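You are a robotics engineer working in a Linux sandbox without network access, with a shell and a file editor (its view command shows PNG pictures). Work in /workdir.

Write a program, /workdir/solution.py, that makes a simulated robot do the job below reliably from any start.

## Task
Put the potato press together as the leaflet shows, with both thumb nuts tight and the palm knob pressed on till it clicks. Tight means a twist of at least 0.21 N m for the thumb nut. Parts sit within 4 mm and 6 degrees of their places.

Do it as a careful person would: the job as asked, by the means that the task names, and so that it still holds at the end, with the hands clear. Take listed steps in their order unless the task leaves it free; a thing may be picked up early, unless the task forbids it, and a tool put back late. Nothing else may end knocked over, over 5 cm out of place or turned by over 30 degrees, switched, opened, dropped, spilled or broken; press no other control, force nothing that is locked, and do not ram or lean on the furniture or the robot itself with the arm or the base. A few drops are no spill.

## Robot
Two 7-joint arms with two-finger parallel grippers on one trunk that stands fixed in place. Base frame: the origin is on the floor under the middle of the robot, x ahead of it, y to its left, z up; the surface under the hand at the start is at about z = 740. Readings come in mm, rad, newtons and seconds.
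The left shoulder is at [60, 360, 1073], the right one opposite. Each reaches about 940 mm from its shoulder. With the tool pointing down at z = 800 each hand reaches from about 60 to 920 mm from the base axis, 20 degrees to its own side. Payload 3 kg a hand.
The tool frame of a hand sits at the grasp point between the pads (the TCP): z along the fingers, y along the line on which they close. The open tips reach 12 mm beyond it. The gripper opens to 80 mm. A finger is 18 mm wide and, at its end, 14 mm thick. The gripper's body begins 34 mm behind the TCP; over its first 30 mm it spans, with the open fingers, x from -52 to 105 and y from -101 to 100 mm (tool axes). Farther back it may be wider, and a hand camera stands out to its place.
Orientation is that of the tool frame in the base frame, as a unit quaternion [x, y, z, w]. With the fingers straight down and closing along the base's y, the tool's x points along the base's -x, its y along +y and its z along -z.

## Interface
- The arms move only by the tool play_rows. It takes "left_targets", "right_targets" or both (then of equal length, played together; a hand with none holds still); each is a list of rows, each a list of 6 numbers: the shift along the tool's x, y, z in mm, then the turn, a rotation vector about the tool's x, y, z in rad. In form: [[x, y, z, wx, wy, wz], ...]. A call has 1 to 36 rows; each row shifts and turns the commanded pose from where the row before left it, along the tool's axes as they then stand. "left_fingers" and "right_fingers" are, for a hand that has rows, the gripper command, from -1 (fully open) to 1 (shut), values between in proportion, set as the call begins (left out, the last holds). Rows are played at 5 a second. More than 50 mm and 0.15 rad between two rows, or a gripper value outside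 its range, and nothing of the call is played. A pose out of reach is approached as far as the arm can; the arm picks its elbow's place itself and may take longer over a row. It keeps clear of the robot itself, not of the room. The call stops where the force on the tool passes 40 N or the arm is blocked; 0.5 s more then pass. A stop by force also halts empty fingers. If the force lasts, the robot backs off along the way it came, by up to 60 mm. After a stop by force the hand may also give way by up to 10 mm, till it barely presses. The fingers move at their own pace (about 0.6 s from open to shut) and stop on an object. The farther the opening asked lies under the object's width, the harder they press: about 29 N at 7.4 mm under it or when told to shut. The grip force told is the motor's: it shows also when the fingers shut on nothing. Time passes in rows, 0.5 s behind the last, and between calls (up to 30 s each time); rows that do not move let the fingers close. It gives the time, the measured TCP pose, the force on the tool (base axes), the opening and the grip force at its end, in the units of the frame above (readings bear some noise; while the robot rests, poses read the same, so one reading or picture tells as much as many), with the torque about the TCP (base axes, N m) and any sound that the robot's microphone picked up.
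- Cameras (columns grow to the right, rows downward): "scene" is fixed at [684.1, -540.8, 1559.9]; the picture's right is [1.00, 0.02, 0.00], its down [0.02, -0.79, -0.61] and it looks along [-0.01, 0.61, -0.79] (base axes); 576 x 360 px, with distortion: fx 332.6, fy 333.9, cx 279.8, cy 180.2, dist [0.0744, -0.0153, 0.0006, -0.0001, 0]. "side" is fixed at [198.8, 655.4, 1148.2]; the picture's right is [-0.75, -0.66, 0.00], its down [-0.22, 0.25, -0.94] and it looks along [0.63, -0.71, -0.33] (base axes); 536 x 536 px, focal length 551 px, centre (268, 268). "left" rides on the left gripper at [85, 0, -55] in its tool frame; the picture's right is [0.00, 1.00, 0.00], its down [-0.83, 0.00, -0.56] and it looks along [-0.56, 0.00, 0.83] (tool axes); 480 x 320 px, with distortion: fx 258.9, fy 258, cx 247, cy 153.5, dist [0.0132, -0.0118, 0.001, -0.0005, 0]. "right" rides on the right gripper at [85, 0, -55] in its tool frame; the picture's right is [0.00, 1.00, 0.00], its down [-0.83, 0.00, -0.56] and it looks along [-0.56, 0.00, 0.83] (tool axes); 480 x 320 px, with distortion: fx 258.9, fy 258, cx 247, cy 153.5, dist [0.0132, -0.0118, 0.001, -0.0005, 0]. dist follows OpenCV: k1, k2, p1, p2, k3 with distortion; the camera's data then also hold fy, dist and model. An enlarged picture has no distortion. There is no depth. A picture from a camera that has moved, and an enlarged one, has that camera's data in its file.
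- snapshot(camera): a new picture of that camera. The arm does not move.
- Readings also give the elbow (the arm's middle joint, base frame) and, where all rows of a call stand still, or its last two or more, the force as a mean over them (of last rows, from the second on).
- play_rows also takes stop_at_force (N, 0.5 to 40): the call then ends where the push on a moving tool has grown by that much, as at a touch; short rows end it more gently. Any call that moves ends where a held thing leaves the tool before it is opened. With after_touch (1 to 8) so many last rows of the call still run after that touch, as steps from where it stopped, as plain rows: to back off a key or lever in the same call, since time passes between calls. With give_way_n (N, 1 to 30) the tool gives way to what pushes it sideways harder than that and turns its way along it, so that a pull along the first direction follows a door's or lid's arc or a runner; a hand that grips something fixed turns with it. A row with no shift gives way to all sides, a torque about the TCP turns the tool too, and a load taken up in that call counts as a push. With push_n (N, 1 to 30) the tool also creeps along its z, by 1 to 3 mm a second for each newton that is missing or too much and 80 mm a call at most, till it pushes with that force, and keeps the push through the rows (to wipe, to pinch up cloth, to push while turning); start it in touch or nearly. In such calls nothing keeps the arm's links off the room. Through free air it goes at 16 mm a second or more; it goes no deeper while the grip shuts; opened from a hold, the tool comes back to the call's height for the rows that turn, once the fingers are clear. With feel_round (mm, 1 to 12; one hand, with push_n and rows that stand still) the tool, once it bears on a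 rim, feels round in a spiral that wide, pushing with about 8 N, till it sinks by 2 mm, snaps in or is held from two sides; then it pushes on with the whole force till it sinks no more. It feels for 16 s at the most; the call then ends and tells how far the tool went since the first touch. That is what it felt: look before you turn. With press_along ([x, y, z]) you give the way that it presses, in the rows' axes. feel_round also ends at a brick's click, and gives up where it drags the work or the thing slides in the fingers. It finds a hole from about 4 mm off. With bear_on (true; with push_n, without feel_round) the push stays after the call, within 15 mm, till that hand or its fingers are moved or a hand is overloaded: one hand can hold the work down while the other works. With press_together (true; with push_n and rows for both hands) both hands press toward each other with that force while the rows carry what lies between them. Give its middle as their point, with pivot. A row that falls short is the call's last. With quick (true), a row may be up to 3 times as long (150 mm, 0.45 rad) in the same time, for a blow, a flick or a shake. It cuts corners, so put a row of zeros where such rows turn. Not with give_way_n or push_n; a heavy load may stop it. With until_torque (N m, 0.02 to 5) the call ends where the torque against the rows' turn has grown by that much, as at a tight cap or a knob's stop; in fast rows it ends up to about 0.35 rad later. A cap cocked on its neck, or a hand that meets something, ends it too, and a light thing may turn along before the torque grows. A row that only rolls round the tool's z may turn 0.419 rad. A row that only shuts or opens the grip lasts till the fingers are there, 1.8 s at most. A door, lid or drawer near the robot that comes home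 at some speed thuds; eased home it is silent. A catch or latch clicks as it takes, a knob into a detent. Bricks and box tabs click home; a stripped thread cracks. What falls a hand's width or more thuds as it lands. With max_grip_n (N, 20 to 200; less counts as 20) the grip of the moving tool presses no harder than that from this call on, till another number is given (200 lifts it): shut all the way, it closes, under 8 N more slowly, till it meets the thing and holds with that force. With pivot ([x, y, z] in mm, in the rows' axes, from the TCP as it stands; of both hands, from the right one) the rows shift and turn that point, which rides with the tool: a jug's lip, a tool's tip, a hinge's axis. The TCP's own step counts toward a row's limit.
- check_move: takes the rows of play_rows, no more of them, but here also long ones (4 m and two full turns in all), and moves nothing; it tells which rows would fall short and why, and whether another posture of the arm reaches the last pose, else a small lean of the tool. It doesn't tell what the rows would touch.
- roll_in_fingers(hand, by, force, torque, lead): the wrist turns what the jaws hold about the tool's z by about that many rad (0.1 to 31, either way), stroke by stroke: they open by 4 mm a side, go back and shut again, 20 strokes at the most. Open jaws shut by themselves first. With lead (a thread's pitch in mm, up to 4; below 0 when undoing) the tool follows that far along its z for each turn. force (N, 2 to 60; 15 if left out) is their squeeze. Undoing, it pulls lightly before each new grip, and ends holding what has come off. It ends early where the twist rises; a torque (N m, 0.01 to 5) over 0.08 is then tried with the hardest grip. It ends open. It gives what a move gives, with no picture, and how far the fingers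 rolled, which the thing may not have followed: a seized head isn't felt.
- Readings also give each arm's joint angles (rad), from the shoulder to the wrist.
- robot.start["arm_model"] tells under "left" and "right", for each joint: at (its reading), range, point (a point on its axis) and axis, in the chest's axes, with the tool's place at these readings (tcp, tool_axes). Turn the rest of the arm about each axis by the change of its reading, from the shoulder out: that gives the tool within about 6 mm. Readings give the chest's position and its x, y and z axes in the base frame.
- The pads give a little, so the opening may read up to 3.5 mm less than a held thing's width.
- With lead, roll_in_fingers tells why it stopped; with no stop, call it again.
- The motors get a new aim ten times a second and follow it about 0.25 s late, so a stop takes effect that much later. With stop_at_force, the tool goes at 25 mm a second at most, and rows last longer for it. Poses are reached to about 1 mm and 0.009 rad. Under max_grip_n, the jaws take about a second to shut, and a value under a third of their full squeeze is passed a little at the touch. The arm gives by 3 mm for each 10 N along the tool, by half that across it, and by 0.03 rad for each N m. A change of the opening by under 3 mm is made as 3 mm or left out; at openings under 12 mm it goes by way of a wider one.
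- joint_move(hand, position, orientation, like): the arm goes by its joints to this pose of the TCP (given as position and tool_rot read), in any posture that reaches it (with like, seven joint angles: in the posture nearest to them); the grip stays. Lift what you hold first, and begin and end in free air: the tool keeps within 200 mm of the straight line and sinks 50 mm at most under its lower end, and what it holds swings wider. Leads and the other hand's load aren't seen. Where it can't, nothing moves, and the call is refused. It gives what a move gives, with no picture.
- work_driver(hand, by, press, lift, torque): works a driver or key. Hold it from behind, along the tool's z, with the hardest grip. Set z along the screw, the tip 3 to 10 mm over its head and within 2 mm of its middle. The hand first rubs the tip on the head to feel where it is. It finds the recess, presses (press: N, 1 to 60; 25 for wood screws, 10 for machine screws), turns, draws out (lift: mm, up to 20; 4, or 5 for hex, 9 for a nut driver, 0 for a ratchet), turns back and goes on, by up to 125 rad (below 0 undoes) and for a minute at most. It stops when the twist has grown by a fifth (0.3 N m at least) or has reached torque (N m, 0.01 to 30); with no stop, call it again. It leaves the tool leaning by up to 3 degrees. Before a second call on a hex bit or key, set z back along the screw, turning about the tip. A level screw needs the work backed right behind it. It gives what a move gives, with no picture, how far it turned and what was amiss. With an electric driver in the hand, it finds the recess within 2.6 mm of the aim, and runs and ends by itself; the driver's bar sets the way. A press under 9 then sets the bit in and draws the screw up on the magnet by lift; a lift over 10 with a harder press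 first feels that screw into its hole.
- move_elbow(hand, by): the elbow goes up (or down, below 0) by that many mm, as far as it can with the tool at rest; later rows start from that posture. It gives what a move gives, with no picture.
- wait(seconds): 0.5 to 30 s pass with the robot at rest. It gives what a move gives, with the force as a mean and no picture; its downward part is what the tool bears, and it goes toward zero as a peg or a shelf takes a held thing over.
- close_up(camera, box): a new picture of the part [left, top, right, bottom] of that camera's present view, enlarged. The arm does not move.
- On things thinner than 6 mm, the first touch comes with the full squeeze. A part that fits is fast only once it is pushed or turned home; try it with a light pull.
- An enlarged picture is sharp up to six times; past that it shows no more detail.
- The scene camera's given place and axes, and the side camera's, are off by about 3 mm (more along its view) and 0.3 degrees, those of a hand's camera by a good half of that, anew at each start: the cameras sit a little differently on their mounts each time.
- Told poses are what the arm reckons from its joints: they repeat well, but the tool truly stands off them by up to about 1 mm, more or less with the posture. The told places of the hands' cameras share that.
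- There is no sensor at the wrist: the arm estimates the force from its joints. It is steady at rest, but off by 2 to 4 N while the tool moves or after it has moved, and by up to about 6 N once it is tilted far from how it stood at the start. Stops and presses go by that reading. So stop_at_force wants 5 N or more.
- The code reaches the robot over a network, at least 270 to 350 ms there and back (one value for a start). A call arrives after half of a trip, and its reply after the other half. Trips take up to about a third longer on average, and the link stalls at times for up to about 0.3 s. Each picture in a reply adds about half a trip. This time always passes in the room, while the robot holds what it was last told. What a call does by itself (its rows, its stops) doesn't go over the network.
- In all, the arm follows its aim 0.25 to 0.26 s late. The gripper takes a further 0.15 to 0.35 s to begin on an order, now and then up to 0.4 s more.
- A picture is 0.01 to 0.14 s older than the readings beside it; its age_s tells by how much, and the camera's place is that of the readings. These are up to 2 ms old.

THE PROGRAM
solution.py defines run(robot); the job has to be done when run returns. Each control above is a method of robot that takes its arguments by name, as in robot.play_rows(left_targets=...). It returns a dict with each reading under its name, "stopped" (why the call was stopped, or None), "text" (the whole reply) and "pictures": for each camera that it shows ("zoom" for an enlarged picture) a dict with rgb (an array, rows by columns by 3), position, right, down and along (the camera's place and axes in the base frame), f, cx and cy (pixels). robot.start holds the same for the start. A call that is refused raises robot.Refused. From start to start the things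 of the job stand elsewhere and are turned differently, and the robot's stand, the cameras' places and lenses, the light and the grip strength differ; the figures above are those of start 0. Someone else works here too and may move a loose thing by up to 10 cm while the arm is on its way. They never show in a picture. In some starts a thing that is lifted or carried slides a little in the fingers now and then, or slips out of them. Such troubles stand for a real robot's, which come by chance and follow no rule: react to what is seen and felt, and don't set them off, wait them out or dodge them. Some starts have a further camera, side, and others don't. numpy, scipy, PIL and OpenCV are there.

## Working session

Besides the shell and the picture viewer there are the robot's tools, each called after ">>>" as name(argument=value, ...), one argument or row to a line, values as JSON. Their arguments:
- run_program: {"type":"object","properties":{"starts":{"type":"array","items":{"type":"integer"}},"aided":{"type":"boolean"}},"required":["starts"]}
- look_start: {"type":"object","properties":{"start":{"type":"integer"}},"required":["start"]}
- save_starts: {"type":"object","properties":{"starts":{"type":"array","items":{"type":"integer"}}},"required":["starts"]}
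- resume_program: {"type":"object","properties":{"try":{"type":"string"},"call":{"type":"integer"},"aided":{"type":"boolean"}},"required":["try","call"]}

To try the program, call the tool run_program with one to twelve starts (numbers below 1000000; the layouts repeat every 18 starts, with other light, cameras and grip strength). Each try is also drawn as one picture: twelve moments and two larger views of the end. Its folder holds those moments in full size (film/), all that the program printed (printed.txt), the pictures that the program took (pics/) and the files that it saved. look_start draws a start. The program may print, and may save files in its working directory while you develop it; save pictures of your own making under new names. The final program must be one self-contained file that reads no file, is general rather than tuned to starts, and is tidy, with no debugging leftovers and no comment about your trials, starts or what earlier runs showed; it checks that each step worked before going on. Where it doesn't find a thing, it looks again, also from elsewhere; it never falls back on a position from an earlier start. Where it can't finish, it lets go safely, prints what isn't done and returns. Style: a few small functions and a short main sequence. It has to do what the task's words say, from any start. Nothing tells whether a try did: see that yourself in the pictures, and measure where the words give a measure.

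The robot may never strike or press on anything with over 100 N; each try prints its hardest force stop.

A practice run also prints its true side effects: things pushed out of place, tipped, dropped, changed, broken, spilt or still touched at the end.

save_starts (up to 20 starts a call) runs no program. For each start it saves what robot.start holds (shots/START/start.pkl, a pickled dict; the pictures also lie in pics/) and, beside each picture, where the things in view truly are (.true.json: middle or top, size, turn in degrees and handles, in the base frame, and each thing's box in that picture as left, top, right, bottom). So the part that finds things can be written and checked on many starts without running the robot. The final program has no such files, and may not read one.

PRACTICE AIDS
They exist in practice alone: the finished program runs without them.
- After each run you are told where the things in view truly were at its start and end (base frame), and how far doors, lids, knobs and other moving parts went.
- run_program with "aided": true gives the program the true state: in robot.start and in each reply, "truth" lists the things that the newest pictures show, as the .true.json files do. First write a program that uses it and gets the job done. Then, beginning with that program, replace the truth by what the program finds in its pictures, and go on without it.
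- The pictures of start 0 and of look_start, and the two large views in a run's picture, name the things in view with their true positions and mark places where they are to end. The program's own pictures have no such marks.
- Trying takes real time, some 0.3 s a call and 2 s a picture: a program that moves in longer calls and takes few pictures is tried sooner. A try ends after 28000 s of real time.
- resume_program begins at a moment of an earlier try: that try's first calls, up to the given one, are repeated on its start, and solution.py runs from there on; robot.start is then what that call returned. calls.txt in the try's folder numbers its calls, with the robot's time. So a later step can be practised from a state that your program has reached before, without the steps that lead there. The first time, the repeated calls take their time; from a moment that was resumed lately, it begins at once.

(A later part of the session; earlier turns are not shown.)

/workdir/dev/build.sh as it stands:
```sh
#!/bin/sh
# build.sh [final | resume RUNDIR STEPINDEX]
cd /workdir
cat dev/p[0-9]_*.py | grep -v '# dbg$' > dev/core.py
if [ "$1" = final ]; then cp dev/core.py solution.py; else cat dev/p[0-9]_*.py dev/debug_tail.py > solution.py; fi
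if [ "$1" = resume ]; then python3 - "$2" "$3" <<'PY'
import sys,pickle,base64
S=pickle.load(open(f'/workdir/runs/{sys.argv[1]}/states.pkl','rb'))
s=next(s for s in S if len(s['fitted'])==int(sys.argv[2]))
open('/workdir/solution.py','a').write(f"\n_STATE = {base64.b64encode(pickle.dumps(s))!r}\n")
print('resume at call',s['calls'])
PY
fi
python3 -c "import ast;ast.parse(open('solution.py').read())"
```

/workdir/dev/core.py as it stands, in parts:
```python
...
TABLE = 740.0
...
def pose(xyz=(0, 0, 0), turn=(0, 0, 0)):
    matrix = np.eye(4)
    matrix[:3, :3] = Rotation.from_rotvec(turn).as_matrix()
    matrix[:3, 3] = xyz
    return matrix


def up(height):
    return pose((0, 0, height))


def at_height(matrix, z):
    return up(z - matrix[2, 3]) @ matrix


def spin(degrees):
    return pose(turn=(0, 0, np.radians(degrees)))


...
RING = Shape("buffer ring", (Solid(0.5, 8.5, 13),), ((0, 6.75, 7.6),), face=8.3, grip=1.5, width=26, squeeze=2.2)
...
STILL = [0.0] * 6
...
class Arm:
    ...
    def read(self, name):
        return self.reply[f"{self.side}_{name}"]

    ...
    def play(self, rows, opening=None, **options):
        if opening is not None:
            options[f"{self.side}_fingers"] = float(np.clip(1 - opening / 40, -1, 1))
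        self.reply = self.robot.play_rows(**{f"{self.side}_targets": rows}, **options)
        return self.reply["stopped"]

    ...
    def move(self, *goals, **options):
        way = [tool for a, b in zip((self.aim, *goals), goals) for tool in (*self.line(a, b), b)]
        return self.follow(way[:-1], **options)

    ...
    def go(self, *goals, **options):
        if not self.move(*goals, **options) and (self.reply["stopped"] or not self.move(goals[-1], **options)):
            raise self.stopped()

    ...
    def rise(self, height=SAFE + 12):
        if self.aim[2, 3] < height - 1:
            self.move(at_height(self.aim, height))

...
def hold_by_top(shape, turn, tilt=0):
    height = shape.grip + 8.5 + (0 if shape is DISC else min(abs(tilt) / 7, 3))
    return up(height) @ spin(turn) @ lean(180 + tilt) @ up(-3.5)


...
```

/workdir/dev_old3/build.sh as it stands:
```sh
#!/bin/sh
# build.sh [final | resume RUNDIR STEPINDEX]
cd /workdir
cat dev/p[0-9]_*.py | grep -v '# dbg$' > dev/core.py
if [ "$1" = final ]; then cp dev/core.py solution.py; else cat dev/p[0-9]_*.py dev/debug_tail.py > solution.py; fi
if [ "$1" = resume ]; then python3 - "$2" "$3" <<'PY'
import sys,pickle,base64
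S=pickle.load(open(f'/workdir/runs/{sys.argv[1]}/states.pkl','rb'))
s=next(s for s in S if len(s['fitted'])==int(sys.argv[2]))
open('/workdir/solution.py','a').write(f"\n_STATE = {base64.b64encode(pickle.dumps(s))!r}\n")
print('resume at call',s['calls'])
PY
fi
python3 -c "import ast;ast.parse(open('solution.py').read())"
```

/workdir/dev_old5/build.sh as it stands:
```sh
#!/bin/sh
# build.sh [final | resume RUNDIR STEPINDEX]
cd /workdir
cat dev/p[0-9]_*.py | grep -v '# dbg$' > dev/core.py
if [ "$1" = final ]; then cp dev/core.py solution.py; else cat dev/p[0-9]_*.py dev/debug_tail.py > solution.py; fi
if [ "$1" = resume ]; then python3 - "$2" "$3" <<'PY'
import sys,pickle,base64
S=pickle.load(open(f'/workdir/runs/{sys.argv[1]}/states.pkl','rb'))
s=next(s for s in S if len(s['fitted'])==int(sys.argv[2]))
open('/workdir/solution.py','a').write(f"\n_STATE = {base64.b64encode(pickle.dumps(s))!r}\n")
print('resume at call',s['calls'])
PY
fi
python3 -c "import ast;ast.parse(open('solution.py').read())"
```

```bash
cd /workdir; cat dev/show.py; grep -h -A14 '^press plunger' runs/022_start5[2-8]/printed.txt runs/019*/printed.txt | grep -E 'check|down' | cut -c1-200
```

```text
import sys,pickle,glob; sys.path.insert(0,'/workdir/dev')
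import core; from core import *; from sheet import sheet
SH={s.name:s for s in vars(core).values() if isinstance(s,Shape)}
def load(run):
    F=pickle.load(open(glob.glob(f'/workdir/runs/{run}*')[0]+'/fits.pkl','rb'))
    return F
def views(f): return [View(*v) for v in f['views']]
def others(f): return [Thing(SH[n],p) for n,p in f['others']]
def draw(v,shape,at,oth=(),gain=None,col=(0,255,0)):
    im=cv2.resize(v.picture['rgb'],None,fx=2,fy=2,interpolation=cv2.INTER_CUBIC)
    im=np.clip(im*(gain or min(2,215/np.percentile(im,97))),0,255).astype(np.uint8)
    if shape is not None:
        for u in v.trace(shape,at,oth)[1]: cv2.circle(im,(int(round(u[0]*2+.5)),int(round(u[1]*2+.5))),2,col,-1)
    return im
if __name__=='__main__':
    F=load(sys.argv[1])
    if len(sys.argv)==2: print(' '.join(f"{i}:{f['shape'].split()[-1]}" for i,f in enumerate(F)))
    else:
        out=[]
        for a in sys.argv[2:]:
            i,_,j=a.partition('.'); f=F[int(i)]; v=views(f)[int(j or -1)]
            out.append((a+' '+f['shape'],draw(v,SH[f['shape']],f['at'],others(f))))
        sheet(out,'/workdir/pics/a.png',4 if len(out)>6 else 3 if len(out)>4 else 2,1 if len(out)>6 else 1.2)
   down [-1.4 -1.5 59.1] [-1.2, -1.4, 0.0] {'stopped': 'stopped in row 3 (left hand): the force on the tool changed by as much', 'time': 939.6}
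   check [-0.7 -2.4 -0.6] 0.9 0.47 #78 true [0.0, 1.0] z -0 tilt 0
   down [ 0.1 -2.3 63.6] [-0.7, 0.1, 1.5] {'stopped': 'stopped in row 3 (left hand): the force on the tool changed by as much', 'time': 782.0}
   check [-0.6 -2.3 -0.8] 0.9 0.52 #69 true [-0.0, 0.0] z 0 tilt 0
   down [-1.9  0.7 62.5] [0.4, -0.5, 1.1] {'stopped': 'stopped in row 3 (left hand): the force on the tool changed by as much', 'time': 737.2}
   check [-0.   0.5  1.5] 0.2 0.55 #67 true [-0.0, 1.0] z 0 tilt 0
   down [-2.3 -4.  55.4] [-0.4, -2.1, -3.3] {'stopped': 'stopped in row 4 (left hand): the force on the tool changed by as much', 'time': 436.3}
   check [-0.2 -1.9  2.9] 0.4 0.48 #48 true [1.0, -1.0] z -0 tilt 0
   check [-0.2 -2.4  2.4] 0.2 0.47 #49 true [1.0, -1.0] z -0 tilt 0
   check [-0.3 -2.1  1.8] 0.2 0.48 #50 true [1.0, -1.0] z -0 tilt 0
   down [ 0.9 -2.  61.8] [1.7, 3.1, 2.1] {'stopped': 'stopped in row 3 (right hand): the force on the tool changed by as muc', 'time': 709.1}
   check [ 0.7 -1.  -0.6] 0.9 0.57 #59 true [-1.0, -1.0] z -0 tilt 0
   down [-0.3 -2.  63.9] [-0.7, 0.7, 0.3] {'stopped': 'stopped in row 3 (left hand): the force on the tool changed by as much', 'time': 524.1}
   check [-0.3 -0.3  2.5] 0.3 0.48 #48 true [0.0, 1.0] z -0 tilt 0
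   down [-0.6 -1.3 62.7] [0.1, -0.6, 2.1] {'stopped': 'stopped in row 3 (left hand): the force on the tool changed by as much', 'time': 600.5}
   check [-0.5 -0.5  1.7] 0.4 0.57 #55 true [-0.0, 1.0] z -0 tilt 0
   down [-0.4 -2.7 63.4] [-1.4, 0.5, 2.0] {'stopped': 'stopped in row 3 (right hand): the force on the tool changed by as muc', 'time': 489.4}
   check [ 0.2 -0.1  1.7] 0.2 0.53 #45 true [-0.0, 0.0] z 0 tilt 0
   down [-0.2 -1.6 63.2] [-1.0, 1.1, 2.4] {'stopped': 'stopped in row 3 (left hand): the force on the tool changed by as much', 'time': 428.3}
   check [-0.3 -1.4  0.4] 0.1 0.48 #45 true [-0.0, 1.0] z -0 tilt 0
```

```bash
cd /workdir; grep -B12 -A4 'plunger is not in its place' runs/022_start55/printed.txt | head -40 | cut -c1-220; python3 dev/show.py 022_start55 88 89 90 93; 
```

```text
   taken 12.0 [-0.5, -0.7, -1.4] [-1.0, -2.3, -0.9] #82 true [0.0, 56.0] z -34 tilt 89
   examine [([541.0, -1.0, 740.0], 0, 0.74, 1296)] #83 true [0.0, -1.0] z 0 tilt 0
   pick right [540.   -1.8 835.6] 55.0 tilt -12.0 cost 4.4
   seen [ 0.38 -0.19  0.  ] 0.69 [ 0.4  0.4  0.2  2.2 -0.   0.4 -0.3]
   grip 12.0 27.4 [ 0.57 -0.3   0.08] 0.65 bias [ 0.4  0.  -3.3] [0.  0.8 0. ]
   held [ 0.09 -0.15 -0.1 ] [-0.1  0.1 -0. ] 0.68 12.0 #88 true [-2.0, 0.0] z 1 tilt 0
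   base [755.23 -22.24 740.2 ] 88.69 0.04 0.69
   down [ 1.9 -4.  61. ] [-2.0, -1.2, -2.6] {'stopped': 'stopped in row 3 (right hand): the force on the tool changed by as muc', 'time': 1252.0}
   let go {'time': 1253.9}
   check [-1.4  0.3  6.1] 0.3 0.41 #90 true [2.0, 0.0] z -0 tilt 0
   check [-0.5 -2.1  3.5] 0.1 0.39 #91 true [2.0, 0.0] z -0 tilt 0
   check [-0.2 -2.3  2.4] 0.2 0.47 #92 true [2.0, 0.0] z -0 tilt 0
the press plunger is not in its place
   !! at 1272.5 call 459 [('right', [702.0, -48.0, 975.0], 79.8, {'time': 1272.5}), ('left', [430.0, 420.0, 1060.0], 80.0, {'time': 1221.9})]
   !! truth [('tube', [756.0, -22.0, 834.0], 180), ('plunger', [757.0, -22.0, 861.0], 0)]
survey leaflet [834. -20.] 0.95 bar [ 566. -239.] 0.93 nut [ 705. -162.] 0.87 knob [ 778. -240.] 0.87 nut [ 691. -252.] 0.86 ring [ 837. -300.] 0.78 rest [625. 164.] 0.00 rest [627. 164.] 0.00
   on base [-0.  -2.2 64. ] 0.39 #93 true [-0.0, 0.0] z -1 tilt 0
--
   !! truth [('tube', [756.0, -22.0, 834.0], 180), ('plunger', [757.0, -22.0, 861.0], 0)]
survey leaflet [834. -20.] 0.95 bar [ 566. -239.] 0.93 nut [ 705. -162.] 0.87 knob [ 778. -240.] 0.87 nut [ 691. -252.] 0.86 ring [ 837. -300.] 0.78 rest [625. 164.] 0.00 rest [627. 164.] 0.00
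   SHORT [701.3 -48.2 975. ] [-0.5 -1.2  3.9] [-0.     0.01   0.007]
   on base [ 0.  -2.2 65.2] 0.44 #119 true [-0.0, 0.0] z -2 tilt 0
   pick right [756.4 -22.9 901. ] 44.0 tilt -12.0 cost 2.4
   seen [ 0.29 -0.09  0.  ] 0.5 [ 0.2  0.8  0.3  1.4 -0.2  0.8 -0.3]
   grip 11.4 28.3 [ 1.96 -0.38  0.07] 0.36 bias [ 7.7 -0.6  0.6] [-0.4 -4.5 -0. ]
   down [ 2.  -5.1 65. ] [-1.6, -0.9, 1.8] {'stopped': 'stopped in row 2 (right hand): the force on the tool changed by as muc', 'time': 1830.9}
   let go {'time': 1832.9}
   check [ 0.6 -3.1  0.8] 1.2 0.45 #123 true [2.0, 0.0] z -0 tilt 0
   check [ 0.3 -2.2  2.2] 0.3 0.46 #124 true [2.0, 0.0] z -0 tilt 0
   check [ 0.  -2.1  2.4] 0.1 0.44 #125 true [2.0, 0.0] z -0 tilt 0
the press plunger is not in its place
   !! at 1851.4 call 629 [('right', [702.0, -48.0, 975.0], 80.0, {'time': 1851.4}), ('left', [429.0, 420.0, 1060.0], 80.0, {'time': 1789.5})]
   !! truth [('tube', [756.0, -22.0, 834.0], 180), ('plunger', [757.0, -22.0, 861.0], 0)]
survey leaflet [834. -20.] 0.95 bar [ 566. -239.] 0.93 nut [ 705. -162.] 0.87 knob [ 778. -240.] 0.87 nut [ 691. -252.] 0.86 ring [ 837. -300.] 0.78 rest [625. 164.] 0.00 rest [627. 164.] 0.00
   on base [ 0.  -2.  65.4] 0.41 #126 true [-0.0, 0.0] z -3 tilt 0
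   pick right [756.4 -22.9 901.2] 44.0 tilt -12.0 cost 2.4
   seen [2.98 2.47 0.  ] 0.45 [ 0.2  0.8  0.3  1.4 -0.1  0.8 -0.3]
   grip 12.0 27.9 [-2.14 -0.39  0.07] 0.38 bias [ 0.7 -0.5 -0.2] [-0.3 -0.1  0. ]
   down [ 1.4 -3.8 63.7] [-2.4, -0.5, -1.8] {'stopped': 'stopped in row 2 (right hand): the force on the tool changed by as muc', 'time': 1938.9}
   let go {'time': 1940.9}
```

View /workdir/pics/a.png

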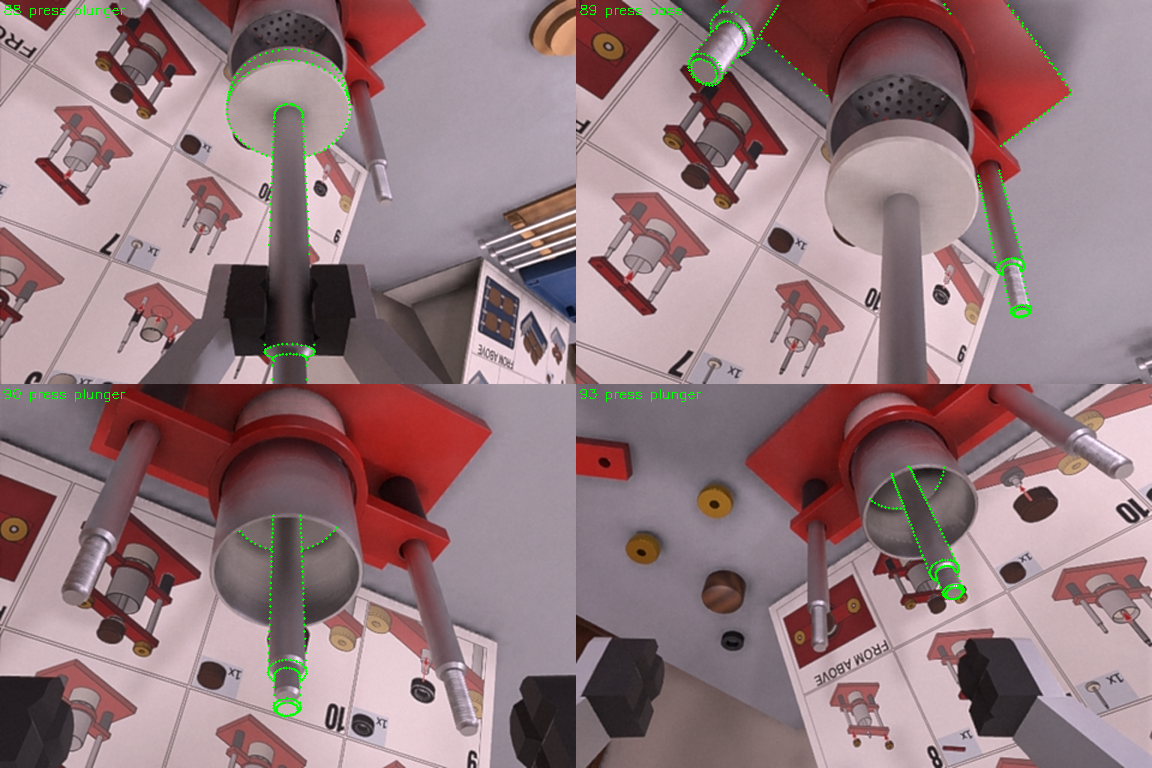

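```bash
cd /workdir; for p in 'ricing disc' 'buffer ring'; do echo $p; for f in runs/019*/printed.txt runs/022*/printed.txt; do awk -v p="$p" '$0 ~ "^"p {on=1; next} /^[a-z]+ [a-z]+ -?[0-9]+ time/ {on=0} on && /grip|held|check|pick/ {print substr($0,1,120)}' $f; done; done | head -150
```

```text
ricing disc
   pick left [679.4 181.7 769.5] -35.0 tilt 0.0 cost 15.8
   grip 57.6 26.2 [ 1.58  0.13 -0.09] 0.65 bias [ 0. -0.  0.] [-0.  -0.1 -0. ]
   held [ 0.06  0.03 -0.05] [ 0. -0. -0.] 0.75 57.6 #33 true [-1.0, 1.0] z -0 tilt 0
   check [-1.2 -2.8 -1.5] 0.5 0.98 #35 true [1.0, -3.0] z 0 tilt 0
   check [-0.9 -2.5 -0.7] 0.5 0.98 #36 true [1.0, -3.0] z 0 tilt 0
   pick right [624.4 163.5 769.5] 60.0 tilt -6.0 cost 14.9
   grip 57.7 30.3 [0.84 0.12 0.12] 0.64 bias [ 1.7 -0.  -0.6] [ 0.   0.3 -0. ]
   held [-0.04  0.02  0.04] [-0.1  0.1 -0. ] 0.76 57.7 #45 true [-1.0, -1.0] z -1 tilt 0
   check [ 0.7 -1.3 -1.9] 0.3 0.99 #47 true [1.0, -0.0] z -0 tilt 0
   pick left [634.9 274.3 769.4] -25.0 tilt -12.0 cost 19.9
   grip 57.4 41.6 [ 0.61 -0.07  0.02] 0.54 bias [ 1.4  0.4 -1. ] [ 0.2  0.2 -0. ]
   held [ 0.05 -0.03 -0.02] [-0. -0. -0.] 0.62 57.4 #34 true [-0.0, 1.0] z -0 tilt 0
   check [-0.4 -1.9 -1.9] 0.7 0.98 #36 true [1.0, 0.0] z -0 tilt 0
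   pick left [673.4 253.5 769.5] -15.0 tilt 0.0 cost 13.6
   grip 57.4 35.6 [ 1.18 -0.31 -0.14] 0.65 bias [ 1.4 -0.  -0.5] [-0.2  0.3  0. ]
the left arm was stopped: stopped in row 6 (left hand): the held thing left the tool; the commanded pose is now the meas
   !! at 458.5 call 192 [('right', [430.0, -420.0, 1060.0], 80.2, {'time': 444.8}), ('left', [679.0, 220.0, 831.0], 47.5
   pick left [570.9 188.9 769.5] -40.0 tilt -0.0 cost 13.5
   grip 57.0 41.7 [ 0.12 -0.35 -0.15] 0.85 bias [ 0. -0.  0.] [-0.2 -0.1 -0. ]
   held [ 0.03 -0.01 -0.03] [-0. -0. -0.] 0.74 57.0 #31 true [-1.0, 2.0] z 0 tilt 0
   check [-0.3 -0.9 -1.3] 0.4 0.99 #33 true [-0.0, 1.0] z 0 tilt 0
   pick left [644.2 243.8 769.5] -30.0 tilt -6.0 cost 17.3
   grip 56.8 37.5 [-0.05 -0.09  0.03] 0.65 bias [ 0.2  0.1 -0.1] [ 0.2 -0.  -0. ]
   held [ 0.01 -0.01  0.  ] [-0.  -0.1  0. ] 0.65 56.8 #29 true [-1.0, 2.0] z 0 tilt 0
   check [-1.  -1.3 -1.3] 0.6 0.99 #31 true [0.0, 1.0] z -0 tilt 0
   pick left [663.9 247.9 769.5] 60.0 tilt -6.0 cost 18.3
   grip 57.0 31.0 [ 1.35  0.17 -0.05] 0.68 bias [ 1.7 -0.  -0.6] [ 0.   0.3 -0. ]
   held [ 0.   -0.03  0.01] [-0.1 -0.1 -0. ] 0.76 57.0 #31 true [-1.0, 1.0] z -0 tilt 0
   check [-0.1 -0.9 -2.1] 0.1 0.99 #33 true [-1.0, 1.0] z -0 tilt 0
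   pick left [690.1 234.4 769.5] -55.0 tilt -0.0 cost 14.2
   grip 57.5 25.1 [-0.05  0.   -0.08] 0.71 bias [ 0.1 -0.  -0.1] [-0.  -0.2  0. ]
   pick left [686.2 236.3 769.5] -55.0 tilt -0.0 cost 14.6
   grip 57.8 24.9 [ 0.66 -0.12 -0.12] 0.69 bias [ 0.2  0.  -0.1] [ 0.1 -0.3  0. ]
   held [ 0.19  0.01 -0.15] [-0.  -0.1 -0. ] 0.74 57.8 #59 true [-0.0, 2.0] z 0 tilt 0
   check [-0.6 -1.6 -1.9] 0.4 0.98 #61 true [-0.0, 1.0] z -0 tilt 0
   pick left [676.3 280.5 769.5] -25.0 tilt 0.0 cost 14.6
   grip 57.8 29.5 [0.44 0.35 0.24] 0.73 bias [ 0.2  0.  -0.3] [0.1 0.1 0. ]
   pick left [714.1 142.7 749.5] -45.0 tilt 0.0 cost 13.9
   grip 57.4 29.4 [ 0.47  0.55 -0.15] 0.82 bias [ 0.1 -0.  -0.1] [-0.2 -0.2 -0. ]
   held [ 0.08 -0.01 -0.07] [-0.  -0.1  0. ] 0.79 57.4 #55 true [-1.0, 1.0] z 1 tilt 0
   check [ 0.4 -0.6 -2.1] 0.2 0.99 #57 true [-0.0, 0.0] z -0 tilt 0
   pick right [625.1 163.4 769.5] 60.0 tilt -6.0 cost 14.2
   grip 57.8 27.7 [ 2.08 -0.38  0.02] 0.64 bias [-1.5  0.1  4.4] [ 0.3 -4.6  0. ]
   held [-3.35  0.07  4.97] [ 0.2 -4.8  0. ] 0.8 57.8 #29 true [1.0, 2.0] z -5 tilt 0
   held [-0.05  0.    0.06] [ 0.  0. -0.] 0.8 57.8 #31 true [1.0, 2.0] z -8 tilt 5
   held [-0.24 -0.01  0.08] [-0. -1.  0.] 0.77 57.8 #33 true [1.0, 1.0] z -8 tilt 4
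   pick right [626.5 164.1 769.5] 60.0 tilt -6.0 cost 14.4
   grip 57.8 28.0 [ 0.58 -0.36  0.25] 0.68 bias [ 0.5  0.1 -0.5] [ 0.   0.1 -0. ]
   held [0.01 0.02 0.01] [-0.  0. -0.] 0.75 57.8 #40 true [-0.0, 1.0] z -0 tilt 0
   check [ 1.  -1.3 -1.4] 0.6 0.99 #42 true [-1.0, 1.0] z -0 tilt 0
   pick left [635.1 275.3 769.4] -25.0 tilt -12.0 cost 19.3
   grip 57.4 41.1 [-0.52 -0.31  0.09] 0.56 bias [-0.4 -0.   1.1] [-0.  -1.8 -0. ]
   held [-1.39  0.05  2.03] [ 0.1 -2.2 -0. ] 0.61 57.4 #55 true [0.0, -2.0] z -2 tilt 0
   check [-1.7 -2.3 -1.3] 1.5 0.97 #57 true [1.0, -2.0] z 0 tilt 0
   check [-0.9 -0.8  1.3] 2.2 0.97 #58 true [1.0, -2.0] z 0 tilt 0
   pick left [558.1 330.8 769.5] -45.0 tilt -0.0 cost 11.9
   grip 57.4 43.9 [1.7  0.07 0.07] 0.79 bias [ 0.2 -0.  -0.1] [-0.2 -0.1 -0. ]
   pick left [640.1 176.1 749.5] -80.0 tilt 0.0 cost 11.6
   grip 57.4 43.6 [ 0.42  0.34 -0.1 ] 0.88 bias [ 0.1 -0.  -0. ] [-0.  -0.1 -0. ]
   held [ 0.04 -0.01 -0.03] [-0. -0. -0.] 0.77 57.4 #53 true [-1.0, 1.0] z 0 tilt 0
   check [-0.4  0.4 -1. ] 0.4 0.99 #55 true [-0.0, -0.0] z 0 tilt 0
   pick left [710.5 258.3 769.5] -30.0 tilt 0.0 cost 15.1
   grip 57.7 28.1 [ 1.11 -0.46 -0.09] 0.68 bias [ 0.1 -0.  -0. ] [-0.  -0.1 -0. ]
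   held [-0.   -0.   -0.01] [0. 0. 0.] 0.77 57.7 #47 true [-0.0, 0.0] z -1 tilt 0
   check [-0.2 -0.9 -1.7] 0.2 0.99 #49 true [0.0, -0.0] z 0 tilt 0
   pick left [689.  398.1 769.5] -25.0 tilt -0.0 cost 11.9
   grip 57.5 37.7 [ 1.83 -0.42 -0.09] 0.74 bias [ 0.1 -0.  -0.1] [ 0.  -0.1  0. ]
   held [-0.04  0.    0.03] [ 0.  0. -0.] 0.75 57.5 #53 true [-1.0, 1.0] z 1 tilt 0
   check [ 0.6 -1.  -2. ] 0.3 0.99 #55 true [-1.0, 1.0] z 0 tilt 0
   pick right [574.2 251.4 769.5] 70.0 tilt -6.0 cost 17.0
   grip 56.9 32.3 [ 1.08 -0.7   0.07] 0.64 bias [ 0.6  0.1 -0.7] [ 0.2  0.3 -0. ]
   pick right [687.1  86.9 749.5] -5.0 tilt -6.0 cost 15.7
   grip 57.5 31.8 [-0.07 -0.72 -0.04] 0.75 bias [ 0.2  0.  -0.1] [-0.1 -0.1 -0. ]
   held [-1.54 -0.01  0.53] [-0.1 -0.3 -0. ] 0.74 57.5 #52 true [-0.0, 0.0] z -0 tilt 0
   check [ 0.1 -0.4 -1.3] 0.2 0.99 #54 true [-1.0, 1.0] z -0 tilt 0
buffer ring
   pick right [ 764.6 -192.5  754.3] 45.0 tilt -6.0 cost 6.0
   !! at 1039.8 call 327 [('right', [765.0, -192.0, 755.0], 20.3, {'stopped': 'stopped in row 2 (right hand): the held t
   pick right [ 765.2 -193.4  754.3] 45.0 tilt -6.0 cost 6.0
   grip 24.3 1.4 [ 0.26 -0.28  0.05] 0.65 bias [-0.  0. -0.] [0.  0.4 0. ]
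   held [ 0.49 -0.06 -0.33] [ 0.1 -0.2 -0. ] 0.57 24.6 #82 true [-1.0, -1.0] z -0 tilt 0
   check [ 0.2 -1.8  0.4] 0.2 0.85 #84 true [1.0, 0.0] z 0 tilt 0
   pick right [ 835.9 -299.7  755.1] 20.0 tilt -12.0 cost 6.5
   grip 24.4 1.6 [0.48 0.27 0.04] 0.42 bias [ 1.6 -0.1 -0.6] [0.1 0.5 0. ]
   held [ 0.7  -0.07 -0.3 ] [ 0.1 -0.3  0. ] 0.57 24.4 #84 true [-0.0, -2.0] z 1 tilt 0
   check [-0.   1.  -0.4] 0.2 0.87 #86 true [-0.0, -0.0] z 0 tilt 0
   pick right [ 632.5 -225.3  754.3] 30.0 tilt -6.0 cost 4.9
   grip 23.5 4.7 [-0.25  0.36  0.03] 0.41 bias [-4.5 -0.5  3.3] [-0.1  4.9  0. ]
   held [-3.76 -0.11  2.77] [0.2 4.3 0. ] 0.48 23.5 #73 true [1.0, 2.0] z -2 tilt 0
   check [ 0.7  1.3 -0.1] 0.1 0.83 #75 true [-2.0, -0.0] z 0 tilt 0
   pick right [ 767.5 -279.4  755.1] 25.0 tilt -12.0 cost 5.6
   grip 24.5 2.2 [-0.05  1.02  0.05] 0.51 bias [ 1.5 -0.1 -0.7] [ 0.4  0.3 -0. ]
   held [ 5.56 -0.31 -2.53] [ 0.3 -3.7  0. ] 0.49 24.5 #85 true [-3.0, -5.0] z 3 tilt 0
   check [-0.2 -1.4  7.6] 0.4 0.36 #87 true [-2.0, -3.0] z 3 tilt 47
   check [ 0.6 -1.2  7. ] 0.8 0.29 #88 true [-2.0, -3.0] z 3 tilt 47
   check [ 0.8 -1.2  6.6] 0.1 0.22 #89 true [-2.0, -3.0] z 3 tilt 47
   pick right [551.1 -73.9 755.1] 50.0 tilt -12.0 cost 5.6
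   grip 23.5 4.5 [-0.01  0.25  0.04] 0.44 bias [-5.1  0.4  3.1] [-0.1  4.5  0. ]
   held [ 0.33 -0.01 -0.15] [-0. -0.  0.] 0.5 23.5 #70 true [-0.0, -1.0] z -0 tilt 0
   check [ 0.2  1.  -0.7] 0.4 0.86 #72 true [-1.0, 0.0] z 0 tilt 0
   pick right [ 762.6 -352.8  755.1] 20.0 tilt -12.0 cost 5.6
   grip 24.8 2.4 [-0.2  -0.55  0.04] 0.52 bias [ 1.4  0.2 -0.6] [-0.4  0.3 -0. ]
   held [ 2.    0.24 -0.9 ] [-0.4 -0.9  0. ] 0.51 24.8 #70 true [-2.0, -1.0] z 1 tilt 1
   check [ 1.9  0.3 -0.2] 0.0 0.87 #72 true [-0.0, 3.0] z 0 tilt 0
   pick right [ 718.3 -234.3  754.3] 30.0 tilt -6.0 cost 5.3
   grip 24.5 1.6 [ 0.1  -0.79  0.04] 0.64 bias [ 0.  0. -0.] [-0.  0. -0.]
   held [ 0.   -0.   -0.01] [-0. -0.  0.] 0.66 24.5 #122 true [0.0, 0.0] z -0 tilt 0
   check [1.7 1.3 0.1] 0.2 0.88 #124 true [-1.0, 2.0] z 0 tilt 0
   pick right [ 719.1 -182.8  754.3] 35.0 tilt -6.0 cost 4.9
   !! at 1423.3 call 504 [('right', [719.0, -183.0, 754.0], 19.0, {'stopped': 'stopped in row 4 (right hand): the held t
   pick right [ 718.9 -182.7  754.3] 35.0 tilt -6.0 cost 4.9
   !! at 1505.5 call 538 [('right', [718.0, -183.0, 754.0], 19.4, {'stopped': 'stopped in row 4 (right hand): the held t
   pick right [ 718.8 -182.5  754.3] 35.0 tilt -6.0 cost 4.9
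   grip 24.3 3.5 [ 0.46 -0.26  0.06] 0.63 bias [ 0.  0. -0.] [-0.  0. -0.]
   held [ 0.    0.   -0.01] [-0.  0.  0.] 0.48 24.3 #111 true [1.0, 0.0] z -0 tilt 0
   check [ 1.1 -0.9 -0.3] 0.0 0.88 #113 true [0.0, 1.0] z -0 tilt 0
   pick right [ 586.6 -101.3  754.3] 45.0 tilt -6.0 cost 5.3
   grip 24.6 1.8 [ 1.38 -0.68  0.01] 0.45 bias [-0. -0. -0.] [ 0. -0. -0.]
   held [-0.   -0.   -0.03] [-0. -0.  0.] 0.56 24.6 #112 true [-2.0, -0.0] z 0 tilt 0
   check [ 1.4  0.9 -0.4] 0.1 0.86 #114 true [-2.0, 1.0] z 0 tilt 0
```

```bash
cd /workdir; grep -A22 '^buffer ring' runs/022_start58/printed.txt | cut -c1-330; sed -n '495,506p' runs/022_start58/calls.txt | cut -c1-250; grep -A8 '^buffer ring' runs/019_start36/printed.txt | cut -c1-330
```

```text
buffer ring 0 time 1407.4 call 499
   pick right [ 719.1 -182.8  754.3] 35.0 tilt -6.0 cost 4.9
   seen [-0.13 -0.04  0.  ] 0.84 [ 0.2  0.8  0.1  1.7 -0.1  0.5 -0.3]
the buffer ring is not in the hand
   !! at 1423.3 call 504 [('right', [719.0, -183.0, 754.0], 19.0, {'stopped': 'stopped in row 4 (right hand): the held thing left the tool; the comma', 'time': 1423.3}), ('left', [431.0, 420.0, 1060.0], 44.1, {'time': 1182.4})]
   !! truth [('ring', [720.0, -183.0, 745.0], 0)]
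survey leaflet [833.  56.] 0.96 knob [ 551. -202.] 0.92 rest [558. 331.] 0.00
   examine [([719.0, -183.0, 739.0], 1, 0.92, 1203)] #103 true [0.0, -1.0] z -0 tilt 0
   pick right [ 718.9 -182.7  754.3] 35.0 tilt -6.0 cost 4.9
   seen [-0.05 -0.51  0.  ] 0.85 [ 0.1  0.8  0.1  1.7 -0.1  0.5 -0.3]
the buffer ring is not in the hand
   !! at 1505.5 call 538 [('right', [718.0, -183.0, 754.0], 19.4, {'stopped': 'stopped in row 4 (right hand): the held thing left the tool; the comma', 'time': 1505.5}), ('left', [430.0, 420.0, 1060.0], 80.2, {'time': 1470.5})]
   !! truth [('ring', [720.0, -182.0, 745.0], 0)]
survey leaflet [833.  56.] 0.96 knob [ 551. -202.] 0.92 rest [558. 331.] 0.00
   examine [([719.0, -182.0, 740.0], 0, 0.93, 1218)] #106 true [1.0, 0.0] z -0 tilt 0
   pick right [ 718.8 -182.5  754.3] 35.0 tilt -6.0 cost 4.9
   seen [ 0.1  -0.18  0.  ] 0.83 [ 0.1  0.8  0.1  1.7 -0.1  0.5 -0.3]
   grip 24.3 3.5 [ 0.46 -0.26  0.06] 0.63 bias [ 0.  0. -0.] [-0.  0. -0.]
   held [ 0.    0.   -0.01] [-0.  0.  0.] 0.48 24.3 #111 true [1.0, 0.0] z -0 tilt 0
   base [693.62  68.25 740.08] 176.01 0.1 0.76
   down [  0.2   0.2 165.3] [-1.2, -2.1, 0.5] {'time': 1606.4}
   let go {'time': 1608.4}
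   check [ 1.1 -0.9 -0.3] 0.0 0.88 #113 true [0.0, 1.0] z -0 tilt 0
495 1400.9 s play_rows
496 1402.8 s play_rows
497 1404.2 s play_rows
498 1407.4 s play_rows
499 1407.7 s close_up
500 1418.2 s play_rows
501 1418.4 s close_up
502 1420.0 s play_rows
503 1421.7 s play_rows
504 1423.3 s play_rows
505 1425.1 s wait
506 1425.4 s snapshot
buffer ring 0 time 1015.9 call 320
   pick right [ 764.6 -192.5  754.3] 45.0 tilt -6.0 cost 6.0
   seen [0.01 0.43 0.  ] 0.88 [ 0.1  0.9  0.1  1.5 -0.   0.6 -0.6]
the buffer ring is not in the hand
   !! at 1039.8 call 327 [('right', [765.0, -192.0, 755.0], 20.3, {'stopped': 'stopped in row 2 (right hand): the held thing left the tool; the comma', 'time': 1039.8}), ('left', [430.0, 420.0, 1060.0], 80.0, {'time': 1027.3})]
   !! truth [('base', [756.0, -17.0, 825.0], 0), ('cup', [756.0, -17.0, 769.0], 0), ('sleeve', [759.0, 53.0, 777.0], 0), ('sleeve', [753.0, -87.0, 777.0], 0), ('cradle', [757.0, -17.0, 804.0], 0), ('disc', [757.0, -17.0, 802.0], 0), ('tube', [757.0, -17.0, 833.0], 0), ('plunger', [757.0, -17.0, 861.0], 0), ('bar', [757.0, -17.0,
survey leaflet [840. -21.] 0.91 knob [ 684. -297.] 0.86 rest [679. 182.] 0.00
   examine [([765.0, -193.0, 740.0], 0, 0.92, 1223)] #78 true [-0.0, 1.0] z -0 tilt 0
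   pick right [ 765.2 -193.4  754.3] 45.0 tilt -6.0 cost 6.0
```

```bash
cd /workdir; cat > solution.py <<'EOF'
def run(robot):
    def f(op, n=4):
        r = robot.play_rows(right_targets=[[0]*6]*n, right_fingers=1-op/40)
        print(op, n, '->', r['right_gripper_width'], r['right_finger_force'], r['stopped'], r['time'])
        return r
    for k in range(4):
        f(23.8); f(23.8); f(40)
    print('two stage')
    for k in range(5):
        f(29); f(23.8); f(23.8); f(40)
    print('short')
    for k in range(3):
        f(23.8, 1); f(23.8, 1); f(23.8, 1); f(40)
EOF
```

```text
(no output)
```

>>> resume_program(
  try="022_start58",
  call=503,
  aided=true,
)

```text
start 58: the program ran to its end; ended at 1384 s after 44 calls; force stops 0; side effects: none; picture: runs/023_start58/film.png
truly, at the start (base frame, mm): press base middle [696.0, 67.0, 825.0], turned 176.0 degrees; mash cup middle [595.0, 428.0, 759.0], turned 165.0 degrees; spacer sleeve middle [620.0, 163.0, 761.0], turned -26.0 degrees; spacer sleeve middle [716.0, 165.0, 761.0], turned -118.0 degrees; hopper cradle middle [664.0, -103.0, 746.0], turned 0.0 degrees; ricing disc middle [559.0, 330.0, 761.0], turned -113.0 degrees; hopper tube middle [707.0, 270.0, 770.0], turned 172.0 degrees; press plunger middle [524.0, 214.0, 797.0], turned -17.0 degrees; bridge bar middle [536.0, 60.0, 746.0], turned -96.0 degrees; buffer ring middle [720.0, -182.0, 744.0], turned 5.0 degrees; thumb nut middle [794.0, -209.0, 747.0], turned 29.0 degrees; thumb nut middle [659.0, -255.0, 747.0], turned 40.0 degrees; palm knob middle [552.0, -202.0, 752.0], turned 70.0 degrees; disc rest middle [559.0, 330.0, 750.0], turned -113.0 degrees; rack rod middle [695.0, 513.0, 762.0], turned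 0.0 degrees; rack rod middle [695.0, 546.0, 762.0], turned 0.0 degrees
truly, at the end (base frame, mm): press base middle [696.0, 68.0, 825.0], turned 176.0 degrees; mash cup middle [696.0, 68.0, 769.0], turned 121.0 degrees; spacer sleeve middle [766.0, 62.0, 777.0], turned -163.0 degrees; spacer sleeve middle [626.0, 73.0, 777.0], turned -89.0 degrees; hopper cradle middle [695.0, 68.0, 804.0], turned -4.0 degrees; ricing disc middle [695.0, 68.0, 802.0], turned -77.0 degrees; hopper tube middle [695.0, 68.0, 834.0], turned 158.0 degrees; press plunger middle [695.0, 68.0, 861.0], turned -26.0 degrees; bridge bar middle [695.0, 68.0, 892.0], turned 176.0 degrees; buffer ring middle [720.0, -182.0, 744.0], turned 5.0 degrees; thumb nut middle [507.0, -111.0, 755.0], turned 77.0 degrees; thumb nut middle [766.0, 62.0, 905.0], turned 68.0 degrees; palm knob middle [552.0, -202.0, 752.0], turned 70.0 degrees; press leaflet middle [930.0, 59.0, 873.0], turned -88.0 degrees; disc rest middle [559.0, 330.0, 750.0], turned -113.0 degrees; rack rod middle [695.0, 513.0, 762.0], turned 0.0 degrees
23.8 4 -> 23.9 0.1 None 1312.9
23.8 4 -> 23.9 0.1 None 1314.5
40 4 -> 39.9 0.0 None 1316.2
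23.8 4 -> 23.9 0.1 None 1318.4
23.8 4 -> 23.9 0.1 None 1320.0
40 4 -> 39.9 0.0 None 1322.0
23.8 4 -> 23.9 0.1 None 1323.7
23.8 4 -> 23.9 0.1 None 1325.3
40 4 -> 39.9 0.1 None 1327.1
23.8 4 -> 23.9 0.0 None 1329.1
23.8 4 -> 23.9 0.0 None 1330.6
40 4 -> 39.9 0.1 None 1332.4
two stage
29 4 -> 28.9 0.1 None 1334.2
23.8 4 -> 23.9 0.0 None 1335.9
23.8 4 -> 23.9 0.1 None 1337.5
40 4 -> 39.9 0.1 None 1339.5
29 4 -> 28.9 0.0 None 1341.5
23.8 4 -> 23.9 0.0 None 1343.2
23.8 4 -> 23.9 0.0 None 1344.8
40 4 -> 39.9 0.1 None 1346.8
29 4 -> 28.9 0.1 None 1348.8
23.8 4 -> 23.9 0.0 None 1350.5
23.8 4 -> 23.9 0.0 None 1352.1
40 4 -> 39.9 0.0 None 1353.9
29 4 -> 28.9 0.1 None 1355.6
23.8 4 -> 23.9 0.0 None 1357.4
23.8 4 -> 23.9 0.0 None 1359.0
40 4 -> 39.9 0.0 None 1361.0
29 4 -> 28.9 0.1 None 1362.7
23.8 4 -> 23.9 0.0 None 1364.5
23.8 4 -> 23.9 0.0 None 1366.1
40 4 -> 39.9 0.1 None 1368.0
short
23.8 1 -> 23.9 0.2 None 1369.4
23.8 1 -> 23.9 0.1 None 1370.4
23.8 1 -> 23.9 0.0 None 1371.4
40 4 -> 39.9 0.1 None 1373.3
23.8 1 -> 23.9 0.0 None 1374.7
23.8 1 -> 23.9 0.0 None 1375.7
23.8 1 -> 23.9 0.0 None 1376.7
40 4 -> 39.9 0.0 None 1378.6
23.8 1 -> 23.9 0.0 None 1380.0
23.8 1 -> 23.9 0.0 None 1381.0
23.8 1 -> 23.9 0.0 None 1381.9
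40 4 -> 39.9 0.0 None 1383.9
```

```bash
cd /workdir; dev/build.sh; cp dev/core.py solution.py; cat >> solution.py <<'EOF'

def run(robot):
    arm = Arm(robot, "right")
    t = next(t for t in robot.start['truth'] if t['name'] == 'buffer ring')
    at = pose((*t['centre'][:2], TABLE))
    tool = at @ spin(35) @ hold_by_top(RING, 0, -6)
    arm.go(at_height(tool, 1000), up(40) @ tool, opening=40)
    arm.move(tool, stop_at_force=8)
    def f(op, n=4, **kw):
        arm.play([STILL]*n, op, **kw)
        return f"{arm.opening}/{arm.read('finger_force')}{'S' if arm.reply['stopped'] else ''}"
    for name, seq in (('direct', (23.8,)), ('two', (29, 23.8)), ('again', (23.8, 23.8)), ('23', (23,)), ('24.5', (24.5,))):
        out = []
        for k in range(10):
            out.append('>'.join(f(o) for o in seq)); f(40)
        print(name, '  '.join(out))
    arm.rise()
EOF
```

```text
(no output)
```

>>> run_program(
  starts=[58,36],
  aided=true,
)

```text
start 58: the program ran to its end; ended at 229 s after 123 calls; force stops 0; side effects: none; picture: runs/024_start58/film.png
truly, at the start (base frame, mm): press base middle [696.0, 67.0, 825.0], turned 176.0 degrees; mash cup middle [595.0, 428.0, 759.0], turned 165.0 degrees; spacer sleeve middle [620.0, 163.0, 761.0], turned -26.0 degrees; spacer sleeve middle [716.0, 165.0, 761.0], turned -118.0 degrees; hopper cradle middle [664.0, -103.0, 746.0], turned 0.0 degrees; ricing disc middle [559.0, 330.0, 761.0], turned -113.0 degrees; hopper tube middle [707.0, 270.0, 770.0], turned 172.0 degrees; press plunger middle [524.0, 214.0, 797.0], turned -17.0 degrees; bridge bar middle [536.0, 60.0, 746.0], turned -96.0 degrees; buffer ring middle [720.0, -182.0, 744.0], turned 5.0 degrees; thumb nut middle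 [794.0, -209.0, 747.0], turned 29.0 degrees; thumb nut middle [659.0, -255.0, 747.0], turned 40.0 degrees; palm knob middle [552.0, -202.0, 752.0], turned 70.0 degrees; disc rest middle [559.0, 330.0, 750.0], turned -113.0 degrees; rack rod middle [695.0, 513.0, 762.0], turned 0.0 degrees; rack rod middle [695.0, 546.0, 762.0], turned 0.0 degrees
truly, at the end (base frame, mm): press base middle [696.0, 67.0, 825.0], turned 176.0 degrees; mash cup middle [595.0, 428.0, 759.0], turned 165.0 degrees; spacer sleeve middle [620.0, 163.0, 761.0], turned -26.0 degrees; spacer sleeve middle [716.0, 165.0, 761.0], turned -118.0 degrees; hopper cradle middle [664.0, -103.0, 746.0], turned 0.0 degrees; ricing disc middle [559.0, 330.0, 761.0], turned -113.0 degrees; hopper tube middle [707.0, 270.0, 770.0], turned 172.0 degrees; press plunger middle [524.0, 214.0, 797.0], turned -17.0 degrees; bridge bar middle [536.0, 60.0, 746.0], turned -96.0 degrees; buffer ring middle [720.0, -182.0, 744.0], turned 5.0 degrees; thumb nut middle [794.0, -209.0, 747.0], turned 29.0 degrees; thumb nut middle [659.0, -255.0, 747.0], turned 40.0 degrees; palm knob middle [552.0, -202.0, 752.0], turned 70.0 degrees; disc rest middle [559.0, 330.0, 750.0], turned -113.0 degrees; rack rod middle [695.0, 513.0, 762.0], turned 0.0 degrees; press leaflet middle [930.0, 59.0, 873.0], turned -88.0 degrees
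direct 23.2/5.1S  19.0/21.1S  24.3/3.2  24.3/3.3  23.6/4.2S  24.3/3.1  23.9/3.4  23.6/4.7S  24.3/3.3  23.9/3.3
two 29.3/0.1>23.6/5.0S  28.5/0.1>24.3/3.1  29.3/0.1>23.6/4.9S  28.5/0.1>24.3/3.6  29.3/0.1>23.6/5.1S  28.5/0.1>24.3/3.2  29.3/0.1>23.9/3.4  29.3/0.0>23.6/4.9S  28.5/0.0>24.3/3.5  29.3/0.0>23.6/5.4S
again 24.3/3.4>24.3/3.1  23.6/5.1S>23.6/5.3  24.3/3.5>24.3/3.6  23.6/4.4S>23.6/4.7  24.3/3.1>24.3/2.5  23.9/3.8>23.9/3.8  23.6/5.0S>23.6/4.8  24.3/3.1>24.3/3.2  23.9/3.0>23.9/3.8  23.6/4.8S>23.6/4.9
23 23.6/5.3  23.6/4.4  23.6/4.5  23.6/4.5  23.6/4.7  23.6/3.9  23.6/4.7  23.6/4.8  23.6/4.2  23.6/4.3
24.5 23.6/4.3S  23.6/4.9S  25.1/1.9  23.6/4.7S  23.6/4.2S  24.3/0.0S  19.4/19.5S  25.1/1.6  23.6/4.9  23.6/4.6S

start 36: the program ran to its end; ended at 239 s after 123 calls; force stops 0; side effects: none; picture: runs/024_start36/film.png
truly, at the start (base frame, mm): press base middle [756.0, -17.0, 825.0], turned -93.0 degrees; mash cup middle [918.0, 254.0, 759.0], turned 116.0 degrees; spacer sleeve middle [826.0, 310.0, 761.0], turned -58.0 degrees; spacer sleeve middle [778.0, 251.0, 761.0], turned -17.0 degrees; hopper cradle middle [640.0, -5.0, 746.0], turned -92.0 degrees; ricing disc middle [679.0, 180.0, 761.0], turned -100.0 degrees; hopper tube middle [734.0, 335.0, 770.0], turned 166.0 degrees; press plunger middle [558.0, 280.0, 797.0], turned -28.0 degrees; bridge bar middle [539.0, 81.0, 746.0], turned -70.0 degrees; buffer ring middle [764.0, -192.0, 744.0], turned 172.0 degrees; thumb nut middle [555.0, -126.0, 747.0], turned 96.0 degrees; thumb nut middle [589.0, -263.0, 747.0], turned 53.0 degrees; palm knob middle [683.0, -296.0, 752.0], turned -140.0 degrees; disc rest middle [679.0, 180.0, 750.0], turned -100.0 degrees; rack rod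 middle [695.0, 413.0, 762.0], turned 0.0 degrees; rack rod middle [695.0, 446.0, 762.0], turned 0.0 degrees
truly, at the end (base frame, mm): press base middle [756.0, -17.0, 825.0], turned -93.0 degrees; mash cup middle [918.0, 254.0, 759.0], turned 116.0 degrees; spacer sleeve middle [826.0, 310.0, 761.0], turned -58.0 degrees; spacer sleeve middle [778.0, 251.0, 761.0], turned -17.0 degrees; hopper cradle middle [640.0, -5.0, 746.0], turned -92.0 degrees; ricing disc middle [679.0, 180.0, 761.0], turned -100.0 degrees; hopper tube middle [734.0, 335.0, 770.0], turned 166.0 degrees; press plunger middle [558.0, 280.0, 797.0], turned -28.0 degrees; bridge bar middle [539.0, 81.0, 746.0], turned -70.0 degrees; buffer ring middle [764.0, -189.0, 744.0], turned 170.0 degrees; thumb nut middle [555.0, -126.0, 747.0], turned 96.0 degrees; thumb nut middle [589.0, -263.0, 747.0], turned 53.0 degrees; palm knob middle [683.0, -296.0, 752.0], turned -140.0 degrees; press leaflet middle [936.0, -20.0, 873.0], turned -90.0 degrees; disc rest middle [679.0, 180.0, 750.0], turned -100.0 degrees; rack rod middle [695.0, 413.0, 762.0], turned 0.0 degrees
direct 23.4/3.9S  24.2/2.4  20.0/15.8S  24.3/1.5  24.2/2.1  24.6/2.8  24.2/1.9  23.8/0.2  24.2/1.8  19.8/16.6S
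two 28.5/0.1>24.2/1.9  29.1/0.1>24.3/2.2  29.1/0.1>19.8/15.4S  28.6/0.1>24.2/2.0  29.1/0.0>19.8/15.9S  28.6/0.2>24.2/1.7  29.1/0.1>19.8/15.2S  28.5/0.1>24.2/1.6  29.1/0.0>24.3/1.9  29.1/0.0>23.4/3.5S
again 24.0/2.2>24.0/1.8  24.3/2.1>24.2/1.1  24.3/1.7>24.2/1.8  19.8/15.1S>24.2/1.1  19.8/16.0S>24.2/2.3  19.8/15.4S>24.2/2.3  19.8/15.3S>24.2/1.5  24.3/2.3>24.3/1.4  24.2/1.8>24.2/1.5  19.8/15.6S>24.2/1.7
23 19.5/16.2S  19.5/16.9S  19.5/16.8S  23.0/3.8S  19.5/16.4S  19.5/17.0S  19.5/16.6S  19.5/16.8S  19.5/16.8S  19.4/16.2S
24.5 24.6/1.0  23.4/3.3  24.6/1.5  23.4/3.1  24.6/0.8  23.4/3.4  24.6/1.3  23.4/3.0  24.6/1.4  23.4/3.7
```

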